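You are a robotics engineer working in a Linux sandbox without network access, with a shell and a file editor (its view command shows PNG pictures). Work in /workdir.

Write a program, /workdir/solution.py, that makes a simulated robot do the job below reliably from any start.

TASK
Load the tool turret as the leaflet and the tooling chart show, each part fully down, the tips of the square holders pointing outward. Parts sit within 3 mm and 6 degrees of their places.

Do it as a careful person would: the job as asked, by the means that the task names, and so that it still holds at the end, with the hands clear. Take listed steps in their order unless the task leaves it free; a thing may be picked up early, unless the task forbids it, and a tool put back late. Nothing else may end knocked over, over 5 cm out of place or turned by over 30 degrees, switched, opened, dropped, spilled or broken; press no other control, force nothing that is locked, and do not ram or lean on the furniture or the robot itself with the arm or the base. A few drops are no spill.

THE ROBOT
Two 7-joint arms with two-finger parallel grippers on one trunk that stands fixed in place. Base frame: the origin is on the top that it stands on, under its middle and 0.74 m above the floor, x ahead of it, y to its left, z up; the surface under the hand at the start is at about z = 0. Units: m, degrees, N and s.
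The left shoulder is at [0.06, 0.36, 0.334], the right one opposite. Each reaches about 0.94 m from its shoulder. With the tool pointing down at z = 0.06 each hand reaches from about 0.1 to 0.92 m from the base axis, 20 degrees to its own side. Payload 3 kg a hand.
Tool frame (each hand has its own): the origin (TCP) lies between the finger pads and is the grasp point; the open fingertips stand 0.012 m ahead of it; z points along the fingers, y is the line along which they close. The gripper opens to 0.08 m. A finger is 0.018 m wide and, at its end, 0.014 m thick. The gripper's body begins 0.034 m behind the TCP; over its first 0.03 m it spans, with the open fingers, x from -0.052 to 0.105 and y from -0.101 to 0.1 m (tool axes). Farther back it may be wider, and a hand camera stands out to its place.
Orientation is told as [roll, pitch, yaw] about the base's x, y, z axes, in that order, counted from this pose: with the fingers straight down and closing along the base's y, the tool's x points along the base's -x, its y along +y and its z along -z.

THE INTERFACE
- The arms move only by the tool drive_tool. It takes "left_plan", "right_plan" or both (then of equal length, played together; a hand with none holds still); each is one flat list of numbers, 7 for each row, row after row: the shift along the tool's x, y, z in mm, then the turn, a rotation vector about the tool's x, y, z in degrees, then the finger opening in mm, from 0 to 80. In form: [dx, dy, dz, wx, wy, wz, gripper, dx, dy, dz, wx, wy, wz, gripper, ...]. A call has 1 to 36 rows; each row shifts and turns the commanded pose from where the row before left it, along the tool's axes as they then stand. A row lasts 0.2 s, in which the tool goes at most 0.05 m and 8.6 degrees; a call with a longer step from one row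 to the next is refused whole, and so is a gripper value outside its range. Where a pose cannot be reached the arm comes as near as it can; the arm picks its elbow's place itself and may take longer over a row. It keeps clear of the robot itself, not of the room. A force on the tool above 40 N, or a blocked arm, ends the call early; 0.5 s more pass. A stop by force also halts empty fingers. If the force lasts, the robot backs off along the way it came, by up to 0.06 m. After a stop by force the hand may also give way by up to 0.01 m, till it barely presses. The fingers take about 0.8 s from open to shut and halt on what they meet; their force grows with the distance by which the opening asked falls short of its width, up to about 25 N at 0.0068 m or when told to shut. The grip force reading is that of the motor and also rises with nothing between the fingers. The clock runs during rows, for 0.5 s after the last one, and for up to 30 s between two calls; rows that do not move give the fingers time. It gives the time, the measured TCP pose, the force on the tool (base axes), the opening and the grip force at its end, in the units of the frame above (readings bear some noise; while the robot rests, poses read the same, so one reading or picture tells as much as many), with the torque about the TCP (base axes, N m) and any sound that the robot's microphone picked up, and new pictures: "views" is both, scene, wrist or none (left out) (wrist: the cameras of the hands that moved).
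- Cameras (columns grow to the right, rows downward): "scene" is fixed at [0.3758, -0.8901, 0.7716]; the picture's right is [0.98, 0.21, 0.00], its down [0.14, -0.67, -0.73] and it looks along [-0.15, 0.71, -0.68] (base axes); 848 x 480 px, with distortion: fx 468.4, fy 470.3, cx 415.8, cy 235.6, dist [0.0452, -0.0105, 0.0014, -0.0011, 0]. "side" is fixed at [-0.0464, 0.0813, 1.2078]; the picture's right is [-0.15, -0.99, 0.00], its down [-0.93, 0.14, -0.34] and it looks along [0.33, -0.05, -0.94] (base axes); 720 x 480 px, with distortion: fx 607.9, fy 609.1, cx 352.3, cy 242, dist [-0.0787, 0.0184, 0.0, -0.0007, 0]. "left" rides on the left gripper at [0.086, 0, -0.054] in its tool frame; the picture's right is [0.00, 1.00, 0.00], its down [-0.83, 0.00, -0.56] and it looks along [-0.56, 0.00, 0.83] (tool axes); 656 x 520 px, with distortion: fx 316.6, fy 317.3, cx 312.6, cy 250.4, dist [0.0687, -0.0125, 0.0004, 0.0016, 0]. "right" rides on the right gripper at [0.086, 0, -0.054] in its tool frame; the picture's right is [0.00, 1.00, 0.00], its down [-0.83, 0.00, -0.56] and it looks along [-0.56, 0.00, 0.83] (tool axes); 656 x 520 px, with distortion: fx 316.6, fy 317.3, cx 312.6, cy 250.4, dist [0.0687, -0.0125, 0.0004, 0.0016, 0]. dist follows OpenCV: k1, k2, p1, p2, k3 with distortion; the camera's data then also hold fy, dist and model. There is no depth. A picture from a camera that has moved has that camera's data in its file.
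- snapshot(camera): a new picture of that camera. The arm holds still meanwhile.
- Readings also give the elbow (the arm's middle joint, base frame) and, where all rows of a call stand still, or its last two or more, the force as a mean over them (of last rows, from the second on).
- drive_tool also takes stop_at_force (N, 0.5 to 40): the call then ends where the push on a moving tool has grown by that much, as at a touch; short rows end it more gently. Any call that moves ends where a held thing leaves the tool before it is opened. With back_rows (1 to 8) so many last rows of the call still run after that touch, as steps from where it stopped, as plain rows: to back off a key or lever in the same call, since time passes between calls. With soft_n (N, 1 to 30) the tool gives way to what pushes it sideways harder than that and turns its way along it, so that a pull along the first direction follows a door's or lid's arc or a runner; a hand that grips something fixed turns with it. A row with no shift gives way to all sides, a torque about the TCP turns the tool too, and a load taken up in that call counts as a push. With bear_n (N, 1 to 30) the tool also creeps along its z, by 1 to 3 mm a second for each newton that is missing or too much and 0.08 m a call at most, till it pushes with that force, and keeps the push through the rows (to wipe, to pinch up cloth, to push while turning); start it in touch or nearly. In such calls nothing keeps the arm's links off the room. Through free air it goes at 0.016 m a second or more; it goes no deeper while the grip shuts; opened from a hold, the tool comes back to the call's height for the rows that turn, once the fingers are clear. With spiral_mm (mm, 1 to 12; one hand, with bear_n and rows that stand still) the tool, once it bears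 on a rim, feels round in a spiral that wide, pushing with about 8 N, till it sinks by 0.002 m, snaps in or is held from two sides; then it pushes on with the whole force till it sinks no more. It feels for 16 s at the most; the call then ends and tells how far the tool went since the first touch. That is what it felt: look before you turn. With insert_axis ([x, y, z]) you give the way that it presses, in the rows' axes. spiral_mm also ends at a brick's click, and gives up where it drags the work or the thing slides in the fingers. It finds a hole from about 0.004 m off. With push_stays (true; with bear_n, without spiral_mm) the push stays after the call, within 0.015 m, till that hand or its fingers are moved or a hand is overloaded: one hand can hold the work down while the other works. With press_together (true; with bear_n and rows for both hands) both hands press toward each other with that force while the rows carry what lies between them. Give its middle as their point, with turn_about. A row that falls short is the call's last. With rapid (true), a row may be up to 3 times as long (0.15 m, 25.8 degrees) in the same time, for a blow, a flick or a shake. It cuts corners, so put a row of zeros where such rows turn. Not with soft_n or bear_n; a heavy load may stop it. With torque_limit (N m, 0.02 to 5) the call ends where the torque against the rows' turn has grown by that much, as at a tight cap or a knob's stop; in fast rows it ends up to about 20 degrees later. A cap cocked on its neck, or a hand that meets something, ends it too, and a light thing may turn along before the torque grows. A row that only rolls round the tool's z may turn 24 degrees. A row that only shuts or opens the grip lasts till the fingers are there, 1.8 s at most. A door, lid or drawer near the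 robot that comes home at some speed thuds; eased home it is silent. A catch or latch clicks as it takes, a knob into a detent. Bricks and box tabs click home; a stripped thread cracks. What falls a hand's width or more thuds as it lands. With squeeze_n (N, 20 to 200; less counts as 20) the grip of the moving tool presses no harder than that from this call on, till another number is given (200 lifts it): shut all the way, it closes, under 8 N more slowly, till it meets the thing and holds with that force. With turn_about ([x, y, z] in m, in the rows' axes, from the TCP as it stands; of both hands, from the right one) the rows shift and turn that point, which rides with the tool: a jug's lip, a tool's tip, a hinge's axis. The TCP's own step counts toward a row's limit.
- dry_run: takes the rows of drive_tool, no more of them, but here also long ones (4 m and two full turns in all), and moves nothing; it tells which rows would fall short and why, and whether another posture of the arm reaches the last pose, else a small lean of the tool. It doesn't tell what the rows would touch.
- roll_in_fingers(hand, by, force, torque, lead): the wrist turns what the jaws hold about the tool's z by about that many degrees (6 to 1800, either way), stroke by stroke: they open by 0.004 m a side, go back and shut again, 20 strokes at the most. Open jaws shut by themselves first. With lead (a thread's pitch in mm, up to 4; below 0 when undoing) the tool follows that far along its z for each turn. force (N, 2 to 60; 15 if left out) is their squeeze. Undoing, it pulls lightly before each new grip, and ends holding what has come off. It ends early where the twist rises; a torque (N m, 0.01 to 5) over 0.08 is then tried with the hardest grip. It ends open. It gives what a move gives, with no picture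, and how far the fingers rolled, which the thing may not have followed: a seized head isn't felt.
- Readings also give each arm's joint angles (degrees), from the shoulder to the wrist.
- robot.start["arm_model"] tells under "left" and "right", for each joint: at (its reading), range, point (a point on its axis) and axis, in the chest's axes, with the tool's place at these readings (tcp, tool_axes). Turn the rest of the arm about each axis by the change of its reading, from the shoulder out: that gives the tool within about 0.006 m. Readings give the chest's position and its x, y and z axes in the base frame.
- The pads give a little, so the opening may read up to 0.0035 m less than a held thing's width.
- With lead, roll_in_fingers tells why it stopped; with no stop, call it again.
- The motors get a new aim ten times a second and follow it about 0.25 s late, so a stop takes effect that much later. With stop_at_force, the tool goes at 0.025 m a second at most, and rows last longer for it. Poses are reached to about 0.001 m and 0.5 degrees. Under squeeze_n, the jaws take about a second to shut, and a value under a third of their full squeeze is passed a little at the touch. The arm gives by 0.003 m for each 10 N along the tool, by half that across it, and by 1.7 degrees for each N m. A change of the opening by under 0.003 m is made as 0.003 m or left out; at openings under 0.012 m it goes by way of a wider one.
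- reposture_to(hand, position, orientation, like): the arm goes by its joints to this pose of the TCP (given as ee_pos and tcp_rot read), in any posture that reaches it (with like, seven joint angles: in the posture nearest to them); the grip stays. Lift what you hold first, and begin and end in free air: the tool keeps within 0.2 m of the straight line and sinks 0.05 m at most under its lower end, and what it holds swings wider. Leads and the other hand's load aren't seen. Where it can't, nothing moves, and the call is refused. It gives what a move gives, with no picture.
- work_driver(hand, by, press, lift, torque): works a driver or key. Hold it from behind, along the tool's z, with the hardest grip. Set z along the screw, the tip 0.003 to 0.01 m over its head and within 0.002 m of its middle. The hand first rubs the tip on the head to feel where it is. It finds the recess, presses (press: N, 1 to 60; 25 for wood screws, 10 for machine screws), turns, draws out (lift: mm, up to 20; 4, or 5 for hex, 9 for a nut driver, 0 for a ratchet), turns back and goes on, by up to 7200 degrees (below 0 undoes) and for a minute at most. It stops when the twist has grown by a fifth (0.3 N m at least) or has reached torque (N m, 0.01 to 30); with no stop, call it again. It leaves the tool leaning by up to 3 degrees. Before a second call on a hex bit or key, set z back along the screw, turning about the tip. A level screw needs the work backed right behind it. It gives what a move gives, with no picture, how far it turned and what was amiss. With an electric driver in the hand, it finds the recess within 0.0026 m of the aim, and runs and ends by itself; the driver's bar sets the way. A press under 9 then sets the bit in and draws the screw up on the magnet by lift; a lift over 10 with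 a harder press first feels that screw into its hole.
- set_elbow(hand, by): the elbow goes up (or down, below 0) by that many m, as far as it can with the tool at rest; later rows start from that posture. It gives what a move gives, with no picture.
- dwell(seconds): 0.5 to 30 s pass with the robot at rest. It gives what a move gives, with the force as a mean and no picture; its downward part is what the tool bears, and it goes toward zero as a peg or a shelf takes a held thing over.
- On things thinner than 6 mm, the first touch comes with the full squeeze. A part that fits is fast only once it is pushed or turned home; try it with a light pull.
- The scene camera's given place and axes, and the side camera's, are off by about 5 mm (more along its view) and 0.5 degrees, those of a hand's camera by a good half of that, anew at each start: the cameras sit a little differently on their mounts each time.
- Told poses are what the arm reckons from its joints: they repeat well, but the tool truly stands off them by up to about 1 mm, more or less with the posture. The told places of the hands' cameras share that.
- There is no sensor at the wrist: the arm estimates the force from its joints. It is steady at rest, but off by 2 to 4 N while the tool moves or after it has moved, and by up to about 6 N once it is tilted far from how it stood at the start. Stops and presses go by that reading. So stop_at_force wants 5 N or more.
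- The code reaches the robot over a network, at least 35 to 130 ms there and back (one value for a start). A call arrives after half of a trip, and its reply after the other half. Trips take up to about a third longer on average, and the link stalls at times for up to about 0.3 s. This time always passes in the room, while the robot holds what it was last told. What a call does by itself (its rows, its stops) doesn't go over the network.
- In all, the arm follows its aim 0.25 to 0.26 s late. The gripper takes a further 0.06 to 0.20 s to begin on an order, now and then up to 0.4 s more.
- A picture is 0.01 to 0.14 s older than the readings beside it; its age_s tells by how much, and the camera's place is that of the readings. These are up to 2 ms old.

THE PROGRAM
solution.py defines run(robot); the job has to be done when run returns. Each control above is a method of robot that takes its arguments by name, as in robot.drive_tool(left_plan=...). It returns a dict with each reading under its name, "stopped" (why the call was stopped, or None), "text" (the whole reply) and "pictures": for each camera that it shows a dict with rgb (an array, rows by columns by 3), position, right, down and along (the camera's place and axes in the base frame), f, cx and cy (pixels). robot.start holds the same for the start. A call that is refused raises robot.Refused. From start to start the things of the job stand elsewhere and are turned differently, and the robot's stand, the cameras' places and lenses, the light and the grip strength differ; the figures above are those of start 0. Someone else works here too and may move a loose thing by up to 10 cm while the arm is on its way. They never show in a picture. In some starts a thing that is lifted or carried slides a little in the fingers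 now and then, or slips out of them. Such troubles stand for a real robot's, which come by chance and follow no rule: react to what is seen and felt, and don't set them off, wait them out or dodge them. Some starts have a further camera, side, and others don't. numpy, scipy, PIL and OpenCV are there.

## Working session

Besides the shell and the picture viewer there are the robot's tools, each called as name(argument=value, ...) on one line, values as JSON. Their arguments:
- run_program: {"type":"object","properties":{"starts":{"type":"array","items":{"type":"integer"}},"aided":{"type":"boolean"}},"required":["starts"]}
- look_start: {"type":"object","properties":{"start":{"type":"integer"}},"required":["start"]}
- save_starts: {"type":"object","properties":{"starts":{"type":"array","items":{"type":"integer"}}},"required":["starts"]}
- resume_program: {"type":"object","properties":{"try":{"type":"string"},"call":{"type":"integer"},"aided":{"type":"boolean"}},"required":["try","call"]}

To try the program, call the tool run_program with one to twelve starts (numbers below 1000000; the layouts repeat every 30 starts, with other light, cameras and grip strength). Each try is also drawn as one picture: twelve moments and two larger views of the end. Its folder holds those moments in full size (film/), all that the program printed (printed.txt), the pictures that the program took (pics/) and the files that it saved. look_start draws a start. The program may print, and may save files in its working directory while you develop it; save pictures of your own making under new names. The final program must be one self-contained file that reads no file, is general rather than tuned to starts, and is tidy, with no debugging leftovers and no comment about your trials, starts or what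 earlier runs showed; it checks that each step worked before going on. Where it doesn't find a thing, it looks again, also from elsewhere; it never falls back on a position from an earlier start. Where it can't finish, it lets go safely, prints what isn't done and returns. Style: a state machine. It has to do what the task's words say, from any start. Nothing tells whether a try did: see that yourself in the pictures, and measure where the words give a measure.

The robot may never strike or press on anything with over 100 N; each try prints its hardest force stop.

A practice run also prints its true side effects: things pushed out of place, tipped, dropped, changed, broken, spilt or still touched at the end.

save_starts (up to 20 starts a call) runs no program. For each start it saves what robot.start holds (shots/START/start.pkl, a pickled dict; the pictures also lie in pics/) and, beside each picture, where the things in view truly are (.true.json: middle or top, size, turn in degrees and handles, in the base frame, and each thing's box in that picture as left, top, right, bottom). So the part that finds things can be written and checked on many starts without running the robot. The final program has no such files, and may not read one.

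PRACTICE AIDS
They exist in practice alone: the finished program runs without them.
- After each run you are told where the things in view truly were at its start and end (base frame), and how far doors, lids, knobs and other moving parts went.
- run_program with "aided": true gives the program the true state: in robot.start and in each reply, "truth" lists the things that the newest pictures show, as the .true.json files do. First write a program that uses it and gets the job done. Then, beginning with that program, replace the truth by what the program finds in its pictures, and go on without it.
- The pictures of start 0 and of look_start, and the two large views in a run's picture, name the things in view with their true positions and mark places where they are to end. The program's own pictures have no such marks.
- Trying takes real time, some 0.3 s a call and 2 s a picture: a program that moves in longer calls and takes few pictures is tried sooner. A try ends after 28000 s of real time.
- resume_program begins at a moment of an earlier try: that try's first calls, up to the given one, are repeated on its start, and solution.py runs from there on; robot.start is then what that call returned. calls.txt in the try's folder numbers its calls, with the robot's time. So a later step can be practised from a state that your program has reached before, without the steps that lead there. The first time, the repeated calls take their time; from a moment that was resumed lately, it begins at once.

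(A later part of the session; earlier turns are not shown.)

run_program(starts=[290,291,292,293,294,295,296,297,298,299])

```text
start 290: the program ran to its end; ended at 591 s after 393 calls; force stops 0; side effects: none; picture: runs/048_start290/film.png
truly, at the start (base frame, m): round tool holder middle [0.445, 0.023, 0.034], turned 37.0 degrees; round tool holder middle [0.424, 0.114, 0.034], turned -18.0 degrees; round tool holder middle [0.258, -0.222, 0.034], turned 148.0 degrees; round tool holder middle [0.176, -0.012, 0.034], turned 155.0 degrees; square tool holder middle [0.175, 0.091, 0.033], turned -85.0 degrees; square tool holder middle [0.456, -0.446, 0.033], turned -175.0 degrees; blanking stopper middle [0.444, 0.251, 0.022], turned 27.0 degrees; blanking stopper middle [0.213, -0.16, 0.022], turned -88.0 degrees; reducing sleeve middle [0.193, 0.34, 0.019], turned -56.0 degrees; reducing sleeve middle [0.425, -0.57, 0.019], turned 27.0 degrees; twist drill middle [0.335, 0.329, 0.062], turned -88.0 degrees; reamer middle [0.227, -0.499, 0.049], turned -83.0 degrees; boring bar middle [0.39, 0.331, 0.05], turned -88.0 degrees; stock stop middle [0.43, -0.253, 0.034], turned 12.0 degrees; leaflet middle [0.607, -0.047, 0.133], turned -95.0 degrees; tooling chart middle [0.616, -0.486, 0.133], turned -92.0 degrees
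truly, at the end (base frame, m): round tool holder middle [0.401, -0.161, 0.058], turned 127.0 degrees; round tool holder middle [0.279, -0.161, 0.058], turned -92.0 degrees; round tool holder middle [0.34, -0.014, 0.058], turned 180.0 degrees; round tool holder middle [0.426, -0.1, 0.058], turned -162.0 degrees; square tool holder middle [0.409, -0.031, 0.057], turned 45.0 degrees; square tool holder middle [0.242, -0.1, 0.057], turned -180.0 degrees; blanking stopper middle [0.34, -0.186, 0.058], turned 40.0 degrees; blanking stopper middle [0.279, -0.039, 0.058], turned 12.0 degrees; reducing sleeve middle [0.426, -0.099, 0.085], turned 26.0 degrees; reducing sleeve middle [0.279, -0.161, 0.085], turned 88.0 degrees; twist drill middle [0.278, -0.161, 0.122], turned 14.0 degrees; reamer middle [0.426, -0.099, 0.109], turned -2.0 degrees; boring bar middle [0.4, -0.161, 0.11], turned -80.0 degrees; stock stop middle [0.34, -0.013, 0.098], turned 22.0 degrees
The turret is loaded.

start 291: the program ran to its end; ended at 792 s after 484 calls; force stops 0; side effects: none; picture: runs/048_start291/film.png
truly, at the start (base frame, m): round tool holder middle [0.093, 0.585, 0.034], turned -49.0 degrees; round tool holder middle [0.442, 0.484, 0.034], turned 114.0 degrees; round tool holder middle [0.12, -0.142, 0.034], turned -156.0 degrees; round tool holder middle [0.417, -0.062, 0.034], turned 168.0 degrees; square tool holder middle [0.324, 0.345, 0.033], turned 171.0 degrees; square tool holder middle [0.152, -0.011, 0.033], turned 26.0 degrees; blanking stopper middle [0.233, 0.289, 0.022], turned -1.0 degrees; blanking stopper middle [0.212, 0.072, 0.022], turned -6.0 degrees; reducing sleeve middle [0.226, 0.625, 0.019], turned -44.0 degrees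; reducing sleeve middle [0.32, -0.268, 0.019], turned -121.0 degrees; twist drill middle [0.411, 0.614, 0.062], turned -111.0 degrees; reamer middle [0.328, -0.189, 0.049], turned -91.0 degrees; boring bar middle [0.462, 0.595, 0.05], turned -111.0 degrees; stock stop middle [0.434, 0.069, 0.034], turned -162.0 degrees; leaflet middle [0.626, 0.233, 0.133], turned -86.0 degrees; tool stand middle [0.411, 0.614, 0.016], turned -111.0 degrees
truly, at the end (base frame, m): round tool holder middle [0.426, 0.2, 0.058], turned -142.0 degrees; round tool holder middle [0.4, 0.139, 0.058], turned 32.0 degrees; round tool holder middle [0.34, 0.286, 0.058], turned -158.0 degrees; round tool holder middle [0.279, 0.14, 0.058], turned -174.0 degrees; square tool holder middle [0.242, 0.2, 0.057], turned -180.0 degrees; square tool holder middle [0.409, 0.269, 0.057], turned 45.0 degrees; blanking stopper middle [0.279, 0.261, 0.058], turned 43.0 degrees; blanking stopper middle [0.34, 0.114, 0.058], turned 34.0 degrees; reducing sleeve middle [0.426, 0.2, 0.085], turned -120.0 degrees; reducing sleeve middle [0.279, 0.14, 0.085], turned -139.0 degrees; twist drill middle [0.279, 0.14, 0.122], turned -169.0 degrees; reamer middle [0.426, 0.2, 0.109], turned 48.0 degrees; boring bar middle [0.4, 0.14, 0.11], turned -105.0 degrees; stock stop middle [0.34, 0.286, 0.098], turned -116.0 degrees
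align: the round holder slipped out
The turret is loaded.

start 292: the program ran to its end; ended at 842 s after 516 calls; force stops 0; side effects: none; picture: runs/048_start292/film.png
truly, at the start (base frame, m): round tool holder middle [0.254, 0.038, 0.034], turned 67.0 degrees; round tool holder middle [0.438, 0.007, 0.034], turned -41.0 degrees; round tool holder middle [0.237, -0.21, 0.034], turned 120.0 degrees; round tool holder middle [0.126, -0.089, 0.034], turned -163.0 degrees; square tool holder middle [0.422, 0.111, 0.033], turned -48.0 degrees; square tool holder middle [0.449, -0.569, 0.033], turned 139.0 degrees; blanking stopper middle [0.174, 0.219, 0.022], turned -40.0 degrees; blanking stopper middle [0.364, -0.265, 0.016], turned 162.0 degrees; reducing sleeve middle [0.464, 0.378, 0.019], turned 171.0 degrees; reducing sleeve middle [0.316, -0.526, 0.02], turned 99.0 degrees; twist drill middle [0.338, 0.328, 0.062], turned -91.0 degrees; reamer middle [0.312, -0.488, 0.049], turned -91.0 degrees; boring bar middle [0.393, 0.327, 0.05], turned -91.0 degrees; stock stop middle [0.079, -0.471, 0.034], turned -79.0 degrees; leaflet middle [0.626, -0.081, 0.133], turned -83.0 degrees; tooling chart middle [0.64, -0.53, 0.133], turned -97.0 degrees
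truly, at the end (base frame, m): round tool holder middle [0.401, -0.161, 0.058], turned 94.0 degrees; round tool holder middle [0.34, -0.014, 0.058], turned 44.0 degrees; round tool holder middle [0.426, -0.1, 0.058], turned -130.0 degrees; round tool holder middle [0.279, -0.161, 0.058], turned -67.0 degrees; square tool holder middle [0.242, -0.1, 0.057], turned -179.0 degrees; square tool holder middle [0.409, -0.03, 0.057], turned 45.0 degrees; blanking stopper middle [0.34, -0.186, 0.058], turned 125.0 degrees; blanking stopper middle [0.279, -0.039, 0.058], turned 139.0 degrees; reducing sleeve middle [0.279, -0.161, 0.085], turned 79.0 degrees; reducing sleeve middle [0.425, -0.1, 0.085], turned 159.0 degrees; twist drill middle [0.279, -0.161, 0.122], turned 2.0 degrees; reamer middle [0.425, -0.1, 0.109], turned -22.0 degrees; boring bar middle [0.4, -0.161, 0.11], turned -71.0 degrees; stock stop middle [0.34, -0.015, 0.098], turned 46.0 degrees
lower: the round holder may have swung in the fingers
The turret is loaded.

start 293: the program ran to its end; ended at 852 s after 524 calls; force stops 0; side effects: none; picture: runs/048_start293/film.png
truly, at the start (base frame, m): round tool holder middle [0.366, 0.172, 0.034], turned -17.0 degrees; round tool holder middle [0.276, 0.529, 0.034], turned 49.0 degrees; round tool holder middle [0.159, -0.107, 0.034], turned -14.0 degrees; round tool holder middle [0.003, -0.185, 0.034], turned -180.0 degrees; square tool holder middle [0.087, 0.083, 0.033], turned -145.0 degrees; square tool holder middle [0.391, -0.282, 0.033], turned -76.0 degrees; blanking stopper middle [0.293, 0.193, 0.023], turned -161.0 degrees; blanking stopper middle [0.154, -0.468, 0.022], turned -160.0 degrees; reducing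 sleeve middle [0.19, 0.497, 0.019], turned 2.0 degrees; reducing sleeve middle [0.22, -0.135, 0.019], turned 160.0 degrees; twist drill middle [0.326, 0.42, 0.062], turned -88.0 degrees; reamer middle [0.269, -0.389, 0.049], turned -93.0 degrees; boring bar middle [0.381, 0.421, 0.05], turned -88.0 degrees; stock stop middle [0.323, -0.488, 0.034], turned -164.0 degrees; leaflet middle [0.53, 0.047, 0.133], turned -86.0 degrees; tool stand middle [0.326, 0.42, 0.016], turned -88.0 degrees
truly, at the end (base frame, m): round tool holder middle [0.229, -0.06, 0.058], turned -74.0 degrees; round tool holder middle [0.351, -0.061, 0.058], turned -41.0 degrees; round tool holder middle [0.376, 0.0, 0.058], turned 92.0 degrees; round tool holder middle [0.29, 0.086, 0.058], turned 132.0 degrees; square tool holder middle [0.36, 0.069, 0.057], turned 45.0 degrees; square tool holder middle [0.192, 0.0, 0.057], turned -180.0 degrees; blanking stopper middle [0.29, -0.086, 0.058], turned 40.0 degrees; blanking stopper middle [0.229, 0.061, 0.058], turned 24.0 degrees; reducing sleeve middle [0.376, 0.001, 0.085], turned -56.0 degrees; reducing sleeve middle [0.229, -0.06, 0.085], turned -151.0 degrees; twist drill middle [0.229, -0.06, 0.122], turned -135.0 degrees; reamer middle [0.376, 0.001, 0.109], turned -87.0 degrees; boring bar middle [0.35, -0.061, 0.11], turned -106.0 degrees; stock stop middle [0.289, 0.086, 0.098], turned -172.0 degrees
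The turret is loaded.

start 294: the program ran to its end; ended at 679 s after 429 calls; force stops 0; side effects: none; picture: runs/048_start294/film.png
truly, at the start (base frame, m): round tool holder middle [0.195, 0.047, 0.034], turned 110.0 degrees; round tool holder middle [0.402, 0.059, 0.034], turned 6.0 degrees; round tool holder middle [0.195, -0.159, 0.034], turned 69.0 degrees; round tool holder middle [0.463, -0.235, 0.034], turned 86.0 degrees; square tool holder middle [0.115, -0.058, 0.033], turned -113.0 degrees; square tool holder middle [0.196, -0.236, 0.033], turned -22.0 degrees; blanking stopper middle [0.167, 0.244, 0.022], turned -60.0 degrees; blanking stopper middle [0.371, -0.566, 0.022], turned 123.0 degrees; reducing sleeve middle [0.458, 0.377, 0.019], turned -24.0 degrees; reducing sleeve middle [0.216, -0.561, 0.019], turned -13.0 degrees; twist drill middle [0.318, 0.29, 0.062], turned -90.0 degrees; reamer middle [0.335, -0.491, 0.049], turned -85.0 degrees; boring bar middle [0.373, 0.29, 0.05], turned -90.0 degrees; stock stop middle [0.178, -0.425, 0.034], turned 150.0 degrees; leaflet middle [0.607, -0.087, 0.133], turned -92.0 degrees; tooling chart middle [0.593, -0.55, 0.133], turned -84.0 degrees
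truly, at the end (base frame, m): round tool holder middle [0.34, -0.014, 0.058], turned 45.0 degrees; round tool holder middle [0.279, -0.161, 0.058], turned -27.0 degrees; round tool holder middle [0.426, -0.1, 0.058], turned 40.0 degrees; round tool holder middle [0.401, -0.161, 0.058], turned 53.0 degrees; square tool holder middle [0.41, -0.031, 0.057], turned 45.0 degrees; square tool holder middle [0.242, -0.1, 0.057], turned -179.0 degrees; blanking stopper middle [0.279, -0.039, 0.058], turned 28.0 degrees; blanking stopper middle [0.34, -0.186, 0.058], turned -144.0 degrees; reducing sleeve middle [0.279, -0.161, 0.085], turned -116.0 degrees; reducing sleeve middle [0.425, -0.1, 0.085], turned -16.0 degrees; twist drill middle [0.278, -0.161, 0.122], turned 17.0 degrees; reamer middle [0.425, -0.1, 0.109], turned -32.0 degrees; boring bar middle [0.401, -0.16, 0.11], turned -115.0 degrees; stock stop middle [0.34, -0.015, 0.098], turned -102.0 degrees
grip: a red stopper is not where it was
The turret is loaded.

start 295: the program ran to its end; ended at 695 s after 437 calls; force stops 0; side effects: none; picture: runs/048_start295/film.png
truly, at the start (base frame, m): round tool holder middle [0.149, 0.072, 0.034], turned 133.0 degrees; round tool holder middle [0.186, 0.173, 0.034], turned 55.0 degrees; round tool holder middle [0.152, -0.005, 0.034], turned -70.0 degrees; round tool holder middle [0.219, -0.08, 0.034], turned 90.0 degrees; square tool holder middle [0.422, 0.334, 0.033], turned -66.0 degrees; square tool holder middle [0.419, -0.447, 0.033], turned -160.0 degrees; blanking stopper middle [0.369, 0.254, 0.022], turned 42.0 degrees; blanking stopper middle [0.153, -0.096, 0.016], turned -141.0 degrees; reducing sleeve middle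 [0.45, 0.474, 0.019], turned 120.0 degrees; reducing sleeve middle [0.376, -0.199, 0.019], turned 4.0 degrees; twist drill middle [0.27, 0.5, 0.062], turned -63.0 degrees; reamer middle [0.261, -0.364, 0.049], turned -90.0 degrees; boring bar middle [0.319, 0.525, 0.05], turned -63.0 degrees; stock stop middle [0.422, -0.083, 0.034], turned 16.0 degrees; leaflet middle [0.601, 0.075, 0.133], turned -91.0 degrees; tool stand middle [0.27, 0.5, 0.016], turned -63.0 degrees
truly, at the end (base frame, m): round tool holder middle [0.229, -0.011, 0.058], turned 91.0 degrees; round tool holder middle [0.351, -0.011, 0.058], turned 66.0 degrees; round tool holder middle [0.29, 0.136, 0.058], turned 169.0 degrees; round tool holder middle [0.376, 0.05, 0.058], turned -167.0 degrees; square tool holder middle [0.191, 0.05, 0.057], turned -180.0 degrees; square tool holder middle [0.359, 0.119, 0.057], turned 45.0 degrees; blanking stopper middle [0.29, -0.036, 0.058], turned -87.0 degrees; blanking stopper middle [0.229, 0.111, 0.058], turned 5.0 degrees; reducing sleeve middle [0.23, -0.011, 0.085], turned 90.0 degrees; reducing sleeve middle [0.375, 0.05, 0.085], turned 19.0 degrees; twist drill middle [0.23, -0.011, 0.122], turned -151.0 degrees; reamer middle [0.375, 0.05, 0.109], turned -105.0 degrees; boring bar middle [0.35, -0.011, 0.11], turned -116.0 degrees; stock stop middle [0.291, 0.136, 0.098], turned 30.0 degrees
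The turret is loaded.

start 296: the program ran to its end; ended at 956 s after 571 calls; force stops 0; side effects: none; picture: runs/048_start296/film.png
truly, at the start (base frame, m): round tool holder middle [0.179, 0.259, 0.034], turned -172.0 degrees; round tool holder middle [0.092, 0.074, 0.034], turned -60.0 degrees; round tool holder middle [0.214, -0.305, 0.034], turned 176.0 degrees; round tool holder middle [0.382, -0.384, 0.034], turned 147.0 degrees; square tool holder middle [0.08, -0.124, 0.033], turned 75.0 degrees; square tool holder middle [0.463, -0.401, 0.033], turned 0.0 degrees; blanking stopper middle [0.171, -0.087, 0.022], turned 160.0 degrees; blanking stopper middle [0.469, -0.53, 0.022], turned -49.0 degrees; reducing sleeve middle [0.127, 0.185, 0.019], turned -155.0 degrees; reducing sleeve middle [0.194, -0.251, 0.019], turned -103.0 degrees; twist drill middle [0.39, 0.232, 0.062], turned -112.0 degrees; reamer middle [0.344, -0.602, 0.049], turned -95.0 degrees; boring bar middle [0.441, 0.211, 0.05], turned -112.0 degrees; stock stop middle [0.157, -0.572, 0.034], turned -11.0 degrees; leaflet middle [0.575, -0.095, 0.133], turned -89.0 degrees; tooling chart middle [0.647, -0.588, 0.133], turned -84.0 degrees
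truly, at the end (base frame, m): round tool holder middle [0.401, -0.261, 0.058], turned 173.0 degrees; round tool holder middle [0.279, -0.261, 0.058], turned -142.0 degrees; round tool holder middle [0.34, -0.114, 0.058], turned -105.0 degrees; round tool holder middle [0.426, -0.2, 0.058], turned 180.0 degrees; square tool holder middle [0.242, -0.2, 0.057], turned -179.0 degrees; square tool holder middle [0.41, -0.131, 0.057], turned 45.0 degrees; blanking stopper middle [0.34, -0.286, 0.058], turned 136.0 degrees; blanking stopper middle [0.28, -0.139, 0.058], turned -73.0 degrees; reducing sleeve middle [0.279, -0.261, 0.085], turned -103.0 degrees; reducing sleeve middle [0.127, -0.38, 0.013], turned 139.0 degrees; twist drill middle [0.39, 0.232, 0.062], turned -112.0 degrees; reamer middle [0.344, -0.602, 0.049], turned -95.0 degrees; boring bar middle [0.441, 0.211, 0.05], turned -112.0 degrees; stock stop middle [0.157, -0.572, 0.034], turned -11.0 degrees; tool stand middle [0.344, -0.602, 0.016], turned -95.0 degrees
lift: the sleeve slipped out
grip: the fingers did not close on the sleeve
lift: the square holder slipped out
Not done: sleeve in station 5, stock stop in station 7, boring bar in station 4, reamer in station 5, twist drill in station 2

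start 297: the program ran to its end; ended at 727 s after 443 calls; force stops 0; side effects: none; picture: runs/048_start297/film.png
truly, at the start (base frame, m): round tool holder middle [0.144, 0.203, 0.034], turned 150.0 degrees; round tool holder middle [0.458, 0.288, 0.034], turned -12.0 degrees; round tool holder middle [0.155, -0.217, 0.034], turned 54.0 degrees; round tool holder middle [0.215, -0.068, 0.034], turned 179.0 degrees; square tool holder middle [0.438, 0.196, 0.033], turned -43.0 degrees; square tool holder middle [0.365, -0.065, 0.02], turned -2.0 degrees; blanking stopper middle [0.212, 0.277, 0.022], turned 43.0 degrees; blanking stopper middle [0.167, -0.296, 0.022], turned -170.0 degrees; reducing sleeve middle [0.405, 0.4, 0.019], turned 175.0 degrees; reducing sleeve middle [0.171, -0.005, 0.019], turned -56.0 degrees; twist drill middle [0.296, 0.541, 0.062], turned -51.0 degrees; reamer middle [0.376, -0.343, 0.049], turned -113.0 degrees; boring bar middle [0.339, 0.576, 0.05], turned -51.0 degrees; stock stop middle [0.489, 0.026, 0.034], turned 124.0 degrees; leaflet middle [0.642, 0.102, 0.133], turned -93.0 degrees; tool stand middle [0.296, 0.541, 0.016], turned -51.0 degrees
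truly, at the end (base frame, m): round tool holder middle [0.401, 0.039, 0.058], turned -178.0 degrees; round tool holder middle [0.279, 0.039, 0.058], turned -73.0 degrees; round tool holder middle [0.426, 0.1, 0.058], turned 3.0 degrees; round tool holder middle [0.34, 0.186, 0.058], turned 168.0 degrees; square tool holder middle [0.242, 0.1, 0.057], turned -179.0 degrees; square tool holder middle [0.409, 0.169, 0.057], turned 45.0 degrees; blanking stopper middle [0.34, 0.014, 0.058], turned -31.0 degrees; blanking stopper middle [0.28, 0.161, 0.058], turned 149.0 degrees; reducing sleeve middle [0.426, 0.1, 0.085], turned 147.0 degrees; reducing sleeve middle [0.279, 0.04, 0.085], turned -77.0 degrees; twist drill middle [0.278, 0.04, 0.122], turned -129.0 degrees; reamer middle [0.426, 0.1, 0.109], turned -11.0 degrees; boring bar middle [0.4, 0.039, 0.11], turned -89.0 degrees; stock stop middle [0.34, 0.187, 0.098], turned 85.0 degrees; tool stand middle [0.296, 0.541, 0.016], turned -51.0 degrees
grip: a sleeve is not where it was
The turret is loaded.

start 298: the program ran to its end; ended at 664 s after 408 calls; force stops 0; side effects: none; picture: runs/048_start298/film.png
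truly, at the start (base frame, m): round tool holder middle [0.177, 0.211, 0.034], turned -105.0 degrees; round tool holder middle [0.46, 0.301, 0.034], turned -15.0 degrees; round tool holder middle [0.213, 0.125, 0.034], turned 81.0 degrees; round tool holder middle [0.289, 0.03, 0.034], turned -70.0 degrees; square tool holder middle [0.292, 0.377, 0.033], turned -23.0 degrees; square tool holder middle [0.458, -0.132, 0.033], turned 119.0 degrees; blanking stopper middle [0.155, 0.581, 0.016], turned 72.0 degrees; blanking stopper middle [0.445, 0.029, 0.022], turned -62.0 degrees; reducing sleeve middle [0.096, 0.652, 0.019], turned -144.0 degrees; reducing sleeve middle [0.188, -0.213, 0.019], turned 136.0 degrees; twist drill middle [0.434, 0.624, 0.062], turned -109.0 degrees; reamer middle [0.315, -0.2, 0.049], turned -90.0 degrees; boring bar middle [0.486, 0.606, 0.05], turned -109.0 degrees; stock stop middle [0.462, -0.296, 0.034], turned 139.0 degrees; leaflet middle [0.656, 0.241, 0.133], turned -91.0 degrees; tool stand middle [0.434, 0.624, 0.016], turned -109.0 degrees
truly, at the end (base frame, m): round tool holder middle [0.401, 0.14, 0.058], turned -124.0 degrees; round tool holder middle [0.279, 0.14, 0.058], turned -94.0 degrees; round tool holder middle [0.426, 0.2, 0.058], turned 46.0 degrees; round tool holder middle [0.34, 0.286, 0.058], turned -62.0 degrees; square tool holder middle [0.409, 0.269, 0.057], turned 45.0 degrees; square tool holder middle [0.242, 0.2, 0.057], turned -180.0 degrees; blanking stopper middle [0.279, 0.261, 0.058], turned 78.0 degrees; blanking stopper middle [0.34, 0.114, 0.058], turned -96.0 degrees; reducing sleeve middle [0.426, 0.2, 0.085], turned 161.0 degrees; reducing sleeve middle [0.279, 0.139, 0.085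], turned 74.0 degrees; twist drill middle [0.279, 0.139, 0.122], turned -133.0 degrees; reamer middle [0.426, 0.2, 0.109], turned -84.0 degrees; boring bar middle [0.401, 0.14, 0.11], turned 103.0 degrees; stock stop middle [0.34, 0.286, 0.098], turned 152.0 degrees
The turret is loaded.

start 299: the program ran to its end; ended at 694 s after 427 calls; force stops 0; side effects: none; picture: runs/048_start299/film.png
truly, at the start (base frame, m): round tool holder middle [0.242, 0.044, 0.034], turned -55.0 degrees; round tool holder middle [0.426, 0.193, 0.034], turned 0.0 degrees; round tool holder middle [0.423, -0.424, 0.034], turned 131.0 degrees; round tool holder middle [0.064, -0.217, 0.034], turned -158.0 degrees; square tool holder middle [0.088, 0.151, 0.033], turned 159.0 degrees; square tool holder middle [0.154, -0.124, 0.033], turned -122.0 degrees; blanking stopper middle [0.187, 0.278, 0.022], turned -50.0 degrees; blanking stopper middle [0.446, -0.342, 0.022], turned 81.0 degrees; reducing sleeve middle [0.489, 0.218, 0.019], turned -68.0 degrees; reducing sleeve middle [0.242, -0.233, 0.019], turned 102.0 degrees; twist drill middle [0.321, 0.307, 0.062], turned -93.0 degrees; reamer middle [0.331, -0.497, 0.049], turned -88.0 degrees; boring bar middle [0.376, 0.305, 0.05], turned -93.0 degrees; stock stop middle [0.365, -0.585, 0.034], turned 76.0 degrees; leaflet middle [0.625, 0.012, 0.133], turned -92.0 degrees; tool stand middle [0.321, 0.307, 0.016], turned -93.0 degrees
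truly, at the end (base frame, m): round tool holder middle [0.426, -0.1, 0.058], turned -135.0 degrees; round tool holder middle [0.401, -0.161, 0.058], turned 60.0 degrees; round tool holder middle [0.279, -0.161, 0.058], turned -163.0 degrees; round tool holder middle [0.34, -0.014, 0.058], turned -142.0 degrees; square tool holder middle [0.241, -0.1, 0.057], turned -179.0 degrees; square tool holder middle [0.409, -0.031, 0.057], turned 45.0 degrees; blanking stopper middle [0.279, -0.039, 0.058], turned -48.0 degrees; blanking stopper middle [0.34, -0.186, 0.058], turned 68.0 degrees; reducing sleeve middle [0.425, -0.1, 0.085], turned -128.0 degrees; reducing sleeve middle [0.28, -0.16, 0.085], turned 84.0 degrees; twist drill middle [0.28, -0.16, 0.122], turned 0.0 degrees; reamer middle [0.425, -0.1, 0.109], turned -68.0 degrees; boring bar middle [0.401, -0.16, 0.11], turned -102.0 degrees; stock stop middle [0.339, -0.014, 0.098], turned 105.0 degrees
lift: the sleeve slipped out
The turret is loaded.
```

```bash
cd /workdir && cat dev/ends.py | head -30; cat dev/spot.py | head -40; ls runs/048_start296 runs/048_start296/film; cat runs/048_start296/printed.txt
```

```text
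import sys,glob,cv2,numpy as np
ims=[]
for d in sorted(glob.glob(f'/workdir/runs/{sys.argv[1]}_start*')):
    ps=sorted(glob.glob(d+'/pics/*.png'))
    im=cv2.imread(ps[-2]); h,w=im.shape[:2]
    im=cv2.resize(im[h//2-170:h//2+150,w//2-175:w//2+145],(380,380),interpolation=cv2.INTER_CUBIC)
    cv2.putText(im,d.split('start')[-1],(5,22),0,0.7,(0,255,255),2); ims.append(im)
while len(ims)%4: ims.append(ims[0]*0)
cv2.imwrite('/workdir/view/a.png',np.vstack([np.hstack(ims[i:i+4]) for i in range(0,len(ims),4)]))
"""crops of a place in a run's hand pictures: spot.py RUN x y z [from to]"""
import sys,glob,json,cv2,numpy as np
d=glob.glob('/workdir/runs/'+sys.argv[1])[0];P=np.array(list(map(float,sys.argv[2:5])));lo,hi=map(int,sys.argv[5:7]) if len(sys.argv)>5 else (0,9999)
ims=[]
for f in sorted(glob.glob(d+'/pics/*.json')):
    n=int(f.split('/')[-1][:3])
    if not lo<=n<=hi or not('left' in f or 'right' in f): continue
    j=json.load(open(f))
    if 'position' not in j: continue
    v=P-j['position'];z=v@j['along']
    if z<0.05: continue
    u,w=j['cx']+j['f']*(v@j['right'])/z,j['cy']+j['f']*(v@j['down'])/z
    if not(20<u<636 and 20<w<500): continue
    im=cv2.imread(f[:-5]+'.png');r=int(j['f']*0.07/z);im=cv2.copyMakeBorder(im,r,r,r,r,0)
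    c=cv2.resize(im[int(w):int(w)+2*r,int(u):int(u)+2*r],(220,220),interpolation=cv2.INTER_CUBIC)
    cv2.putText(c,f'{n} {np.linalg.norm(v):.2f}',(3,16),0,0.5,(0,255,255),1);ims.append(c)
ims=ims[:30]
while len(ims)%6: ims.append(ims[0]*0)
cv2.imwrite('/workdir/view/a.png',np.vstack([np.hstack(ims[i:i+6]) for i in range(0,len(ims),6)]))
runs/048_start296:
calls.txt
film
film.png
pics
printed.txt
solution.py

runs/048_start296/film:
00_0s.png
01_24s.png
02_90s.png
03_123s.png
04_154s.png
05_227s.png
06_284s.png
07_413s.png
08_516s.png
09_638s.png
10_881s.png
11_956s.png
lift: the sleeve slipped out
grip: the fingers did not close on the sleeve
lift: the square holder slipped out
Not done: sleeve in station 5, stock stop in station 7, boring bar in station 4, reamer in station 5, twist drill in station 2
```

View /workdir/runs/048_start296/film.png

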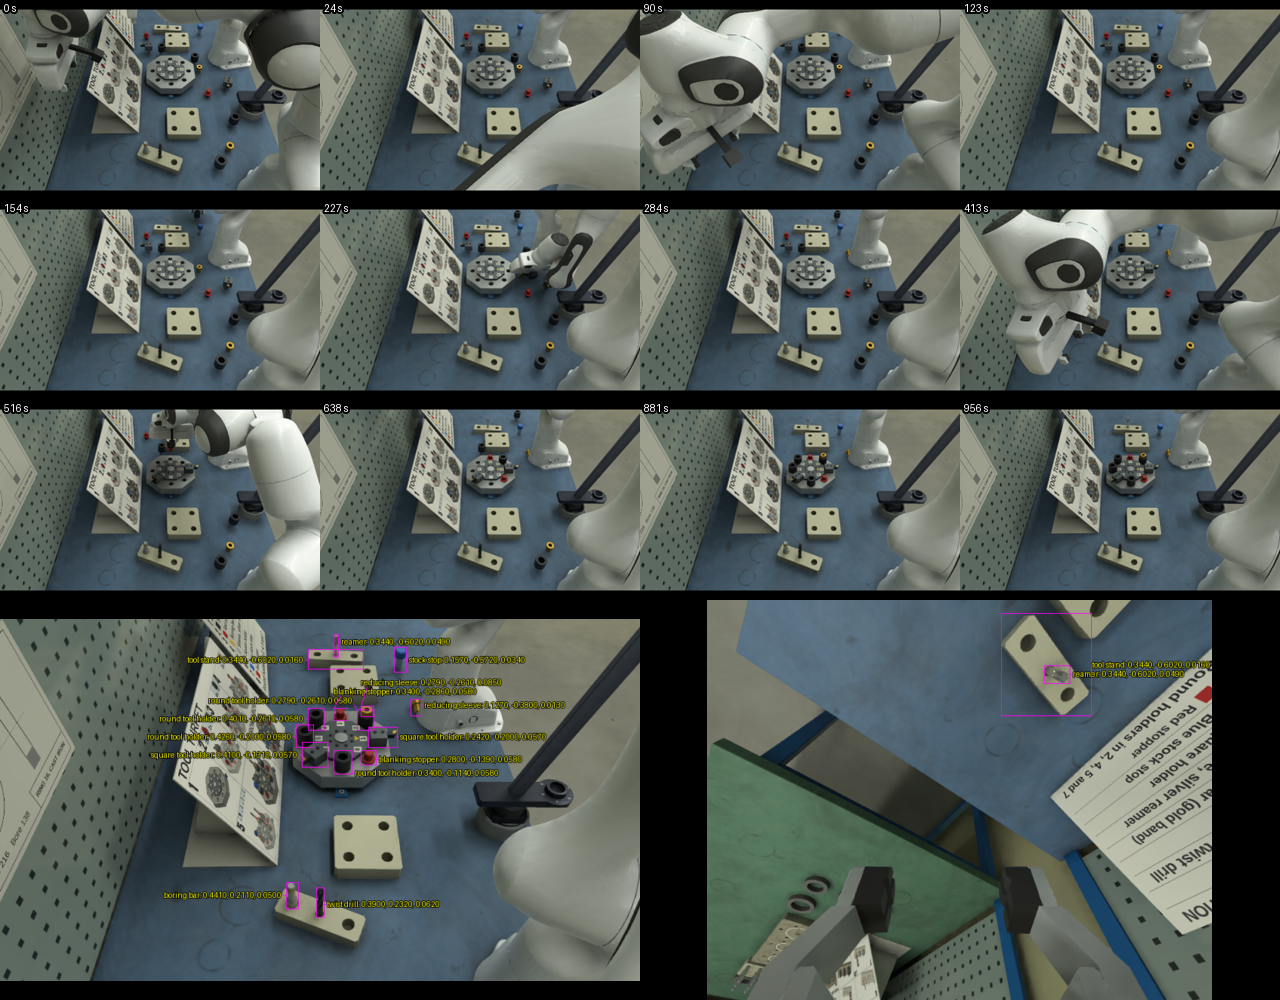

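```bash
cd /workdir/dev && python spot.py 048_start296 0.127 -0.38 0.013 && cp ../view/a.png ../view/b.png && python ends.py 048; sed -n 95,175p ../runs/048_start296/calls.txt | cut -c1-170
```

```text
95 192.2 s reposture_to
96 194.8 s reposture_to
97 196.4 s reposture_to
98 199.3 s reposture_to
99 202.1 s reposture_to
100 202.2 s snapshot
101 203.8 s reposture_to
102 203.9 s snapshot
103 214.9 s drive_tool
104 217.9 s reposture_to
105 220.9 s reposture_to
106 221.0 s snapshot
107 222.0 s drive_tool
108 225.6 s drive_tool
109 225.7 s snapshot
110 226.8 s drive_tool
111 227.7 s drive_tool
112 229.1 s drive_tool
113 230.7 s drive_tool
114 233.7 s reposture_to
115 236.7 s reposture_to
116 237.0 s snapshot
117 238.9 s reposture_to
118 239.0 s snapshot
119 240.8 s reposture_to
120 240.8 s snapshot
121 245.2 s reposture_to
122 248.6 s reposture_to
123 251.4 s reposture_to
124 253.5 s reposture_to
125 253.6 s snapshot
126 255.0 s reposture_to
127 255.1 s snapshot
128 256.8 s reposture_to
129 256.9 s snapshot
130 260.2 s reposture_to
131 263.1 s reposture_to
132 263.2 s snapshot
133 265.5 s reposture_to
134 267.9 s reposture_to
135 270.1 s reposture_to
136 272.2 s reposture_to
137 272.4 s snapshot
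138 274.9 s reposture_to
139 275.0 s snapshot
140 277.2 s reposture_to
141 277.3 s snapshot
142 279.4 s reposture_to
143 279.6 s snapshot
144 281.7 s reposture_to
145 283.9 s reposture_to
146 286.1 s reposture_to
147 286.2 s snapshot
148 288.0 s reposture_to
149 288.1 s snapshot
150 290.2 s reposture_to
151 290.4 s snapshot
152 292.0 s reposture_to
153 292.1 s snapshot
154 294.9 s reposture_to
155 295.0 s snapshot
156 297.3 s reposture_to
157 297.4 s snapshot
158 299.3 s reposture_to
159 299.4 s snapshot
160 301.3 s reposture_to
161 301.4 s snapshot
162 314.0 s reposture_to
163 315.4 s drive_tool
164 317.4 s reposture_to
165 319.0 s reposture_to
166 320.8 s reposture_to
167 323.3 s reposture_to
168 324.6 s reposture_to
169 324.7 s snapshot
170 325.6 s drive_tool
171 329.4 s drive_tool
172 329.5 s snapshot
173 330.7 s drive_tool
174 331.5 s drive_tool
175 333.5 s drive_tool
```

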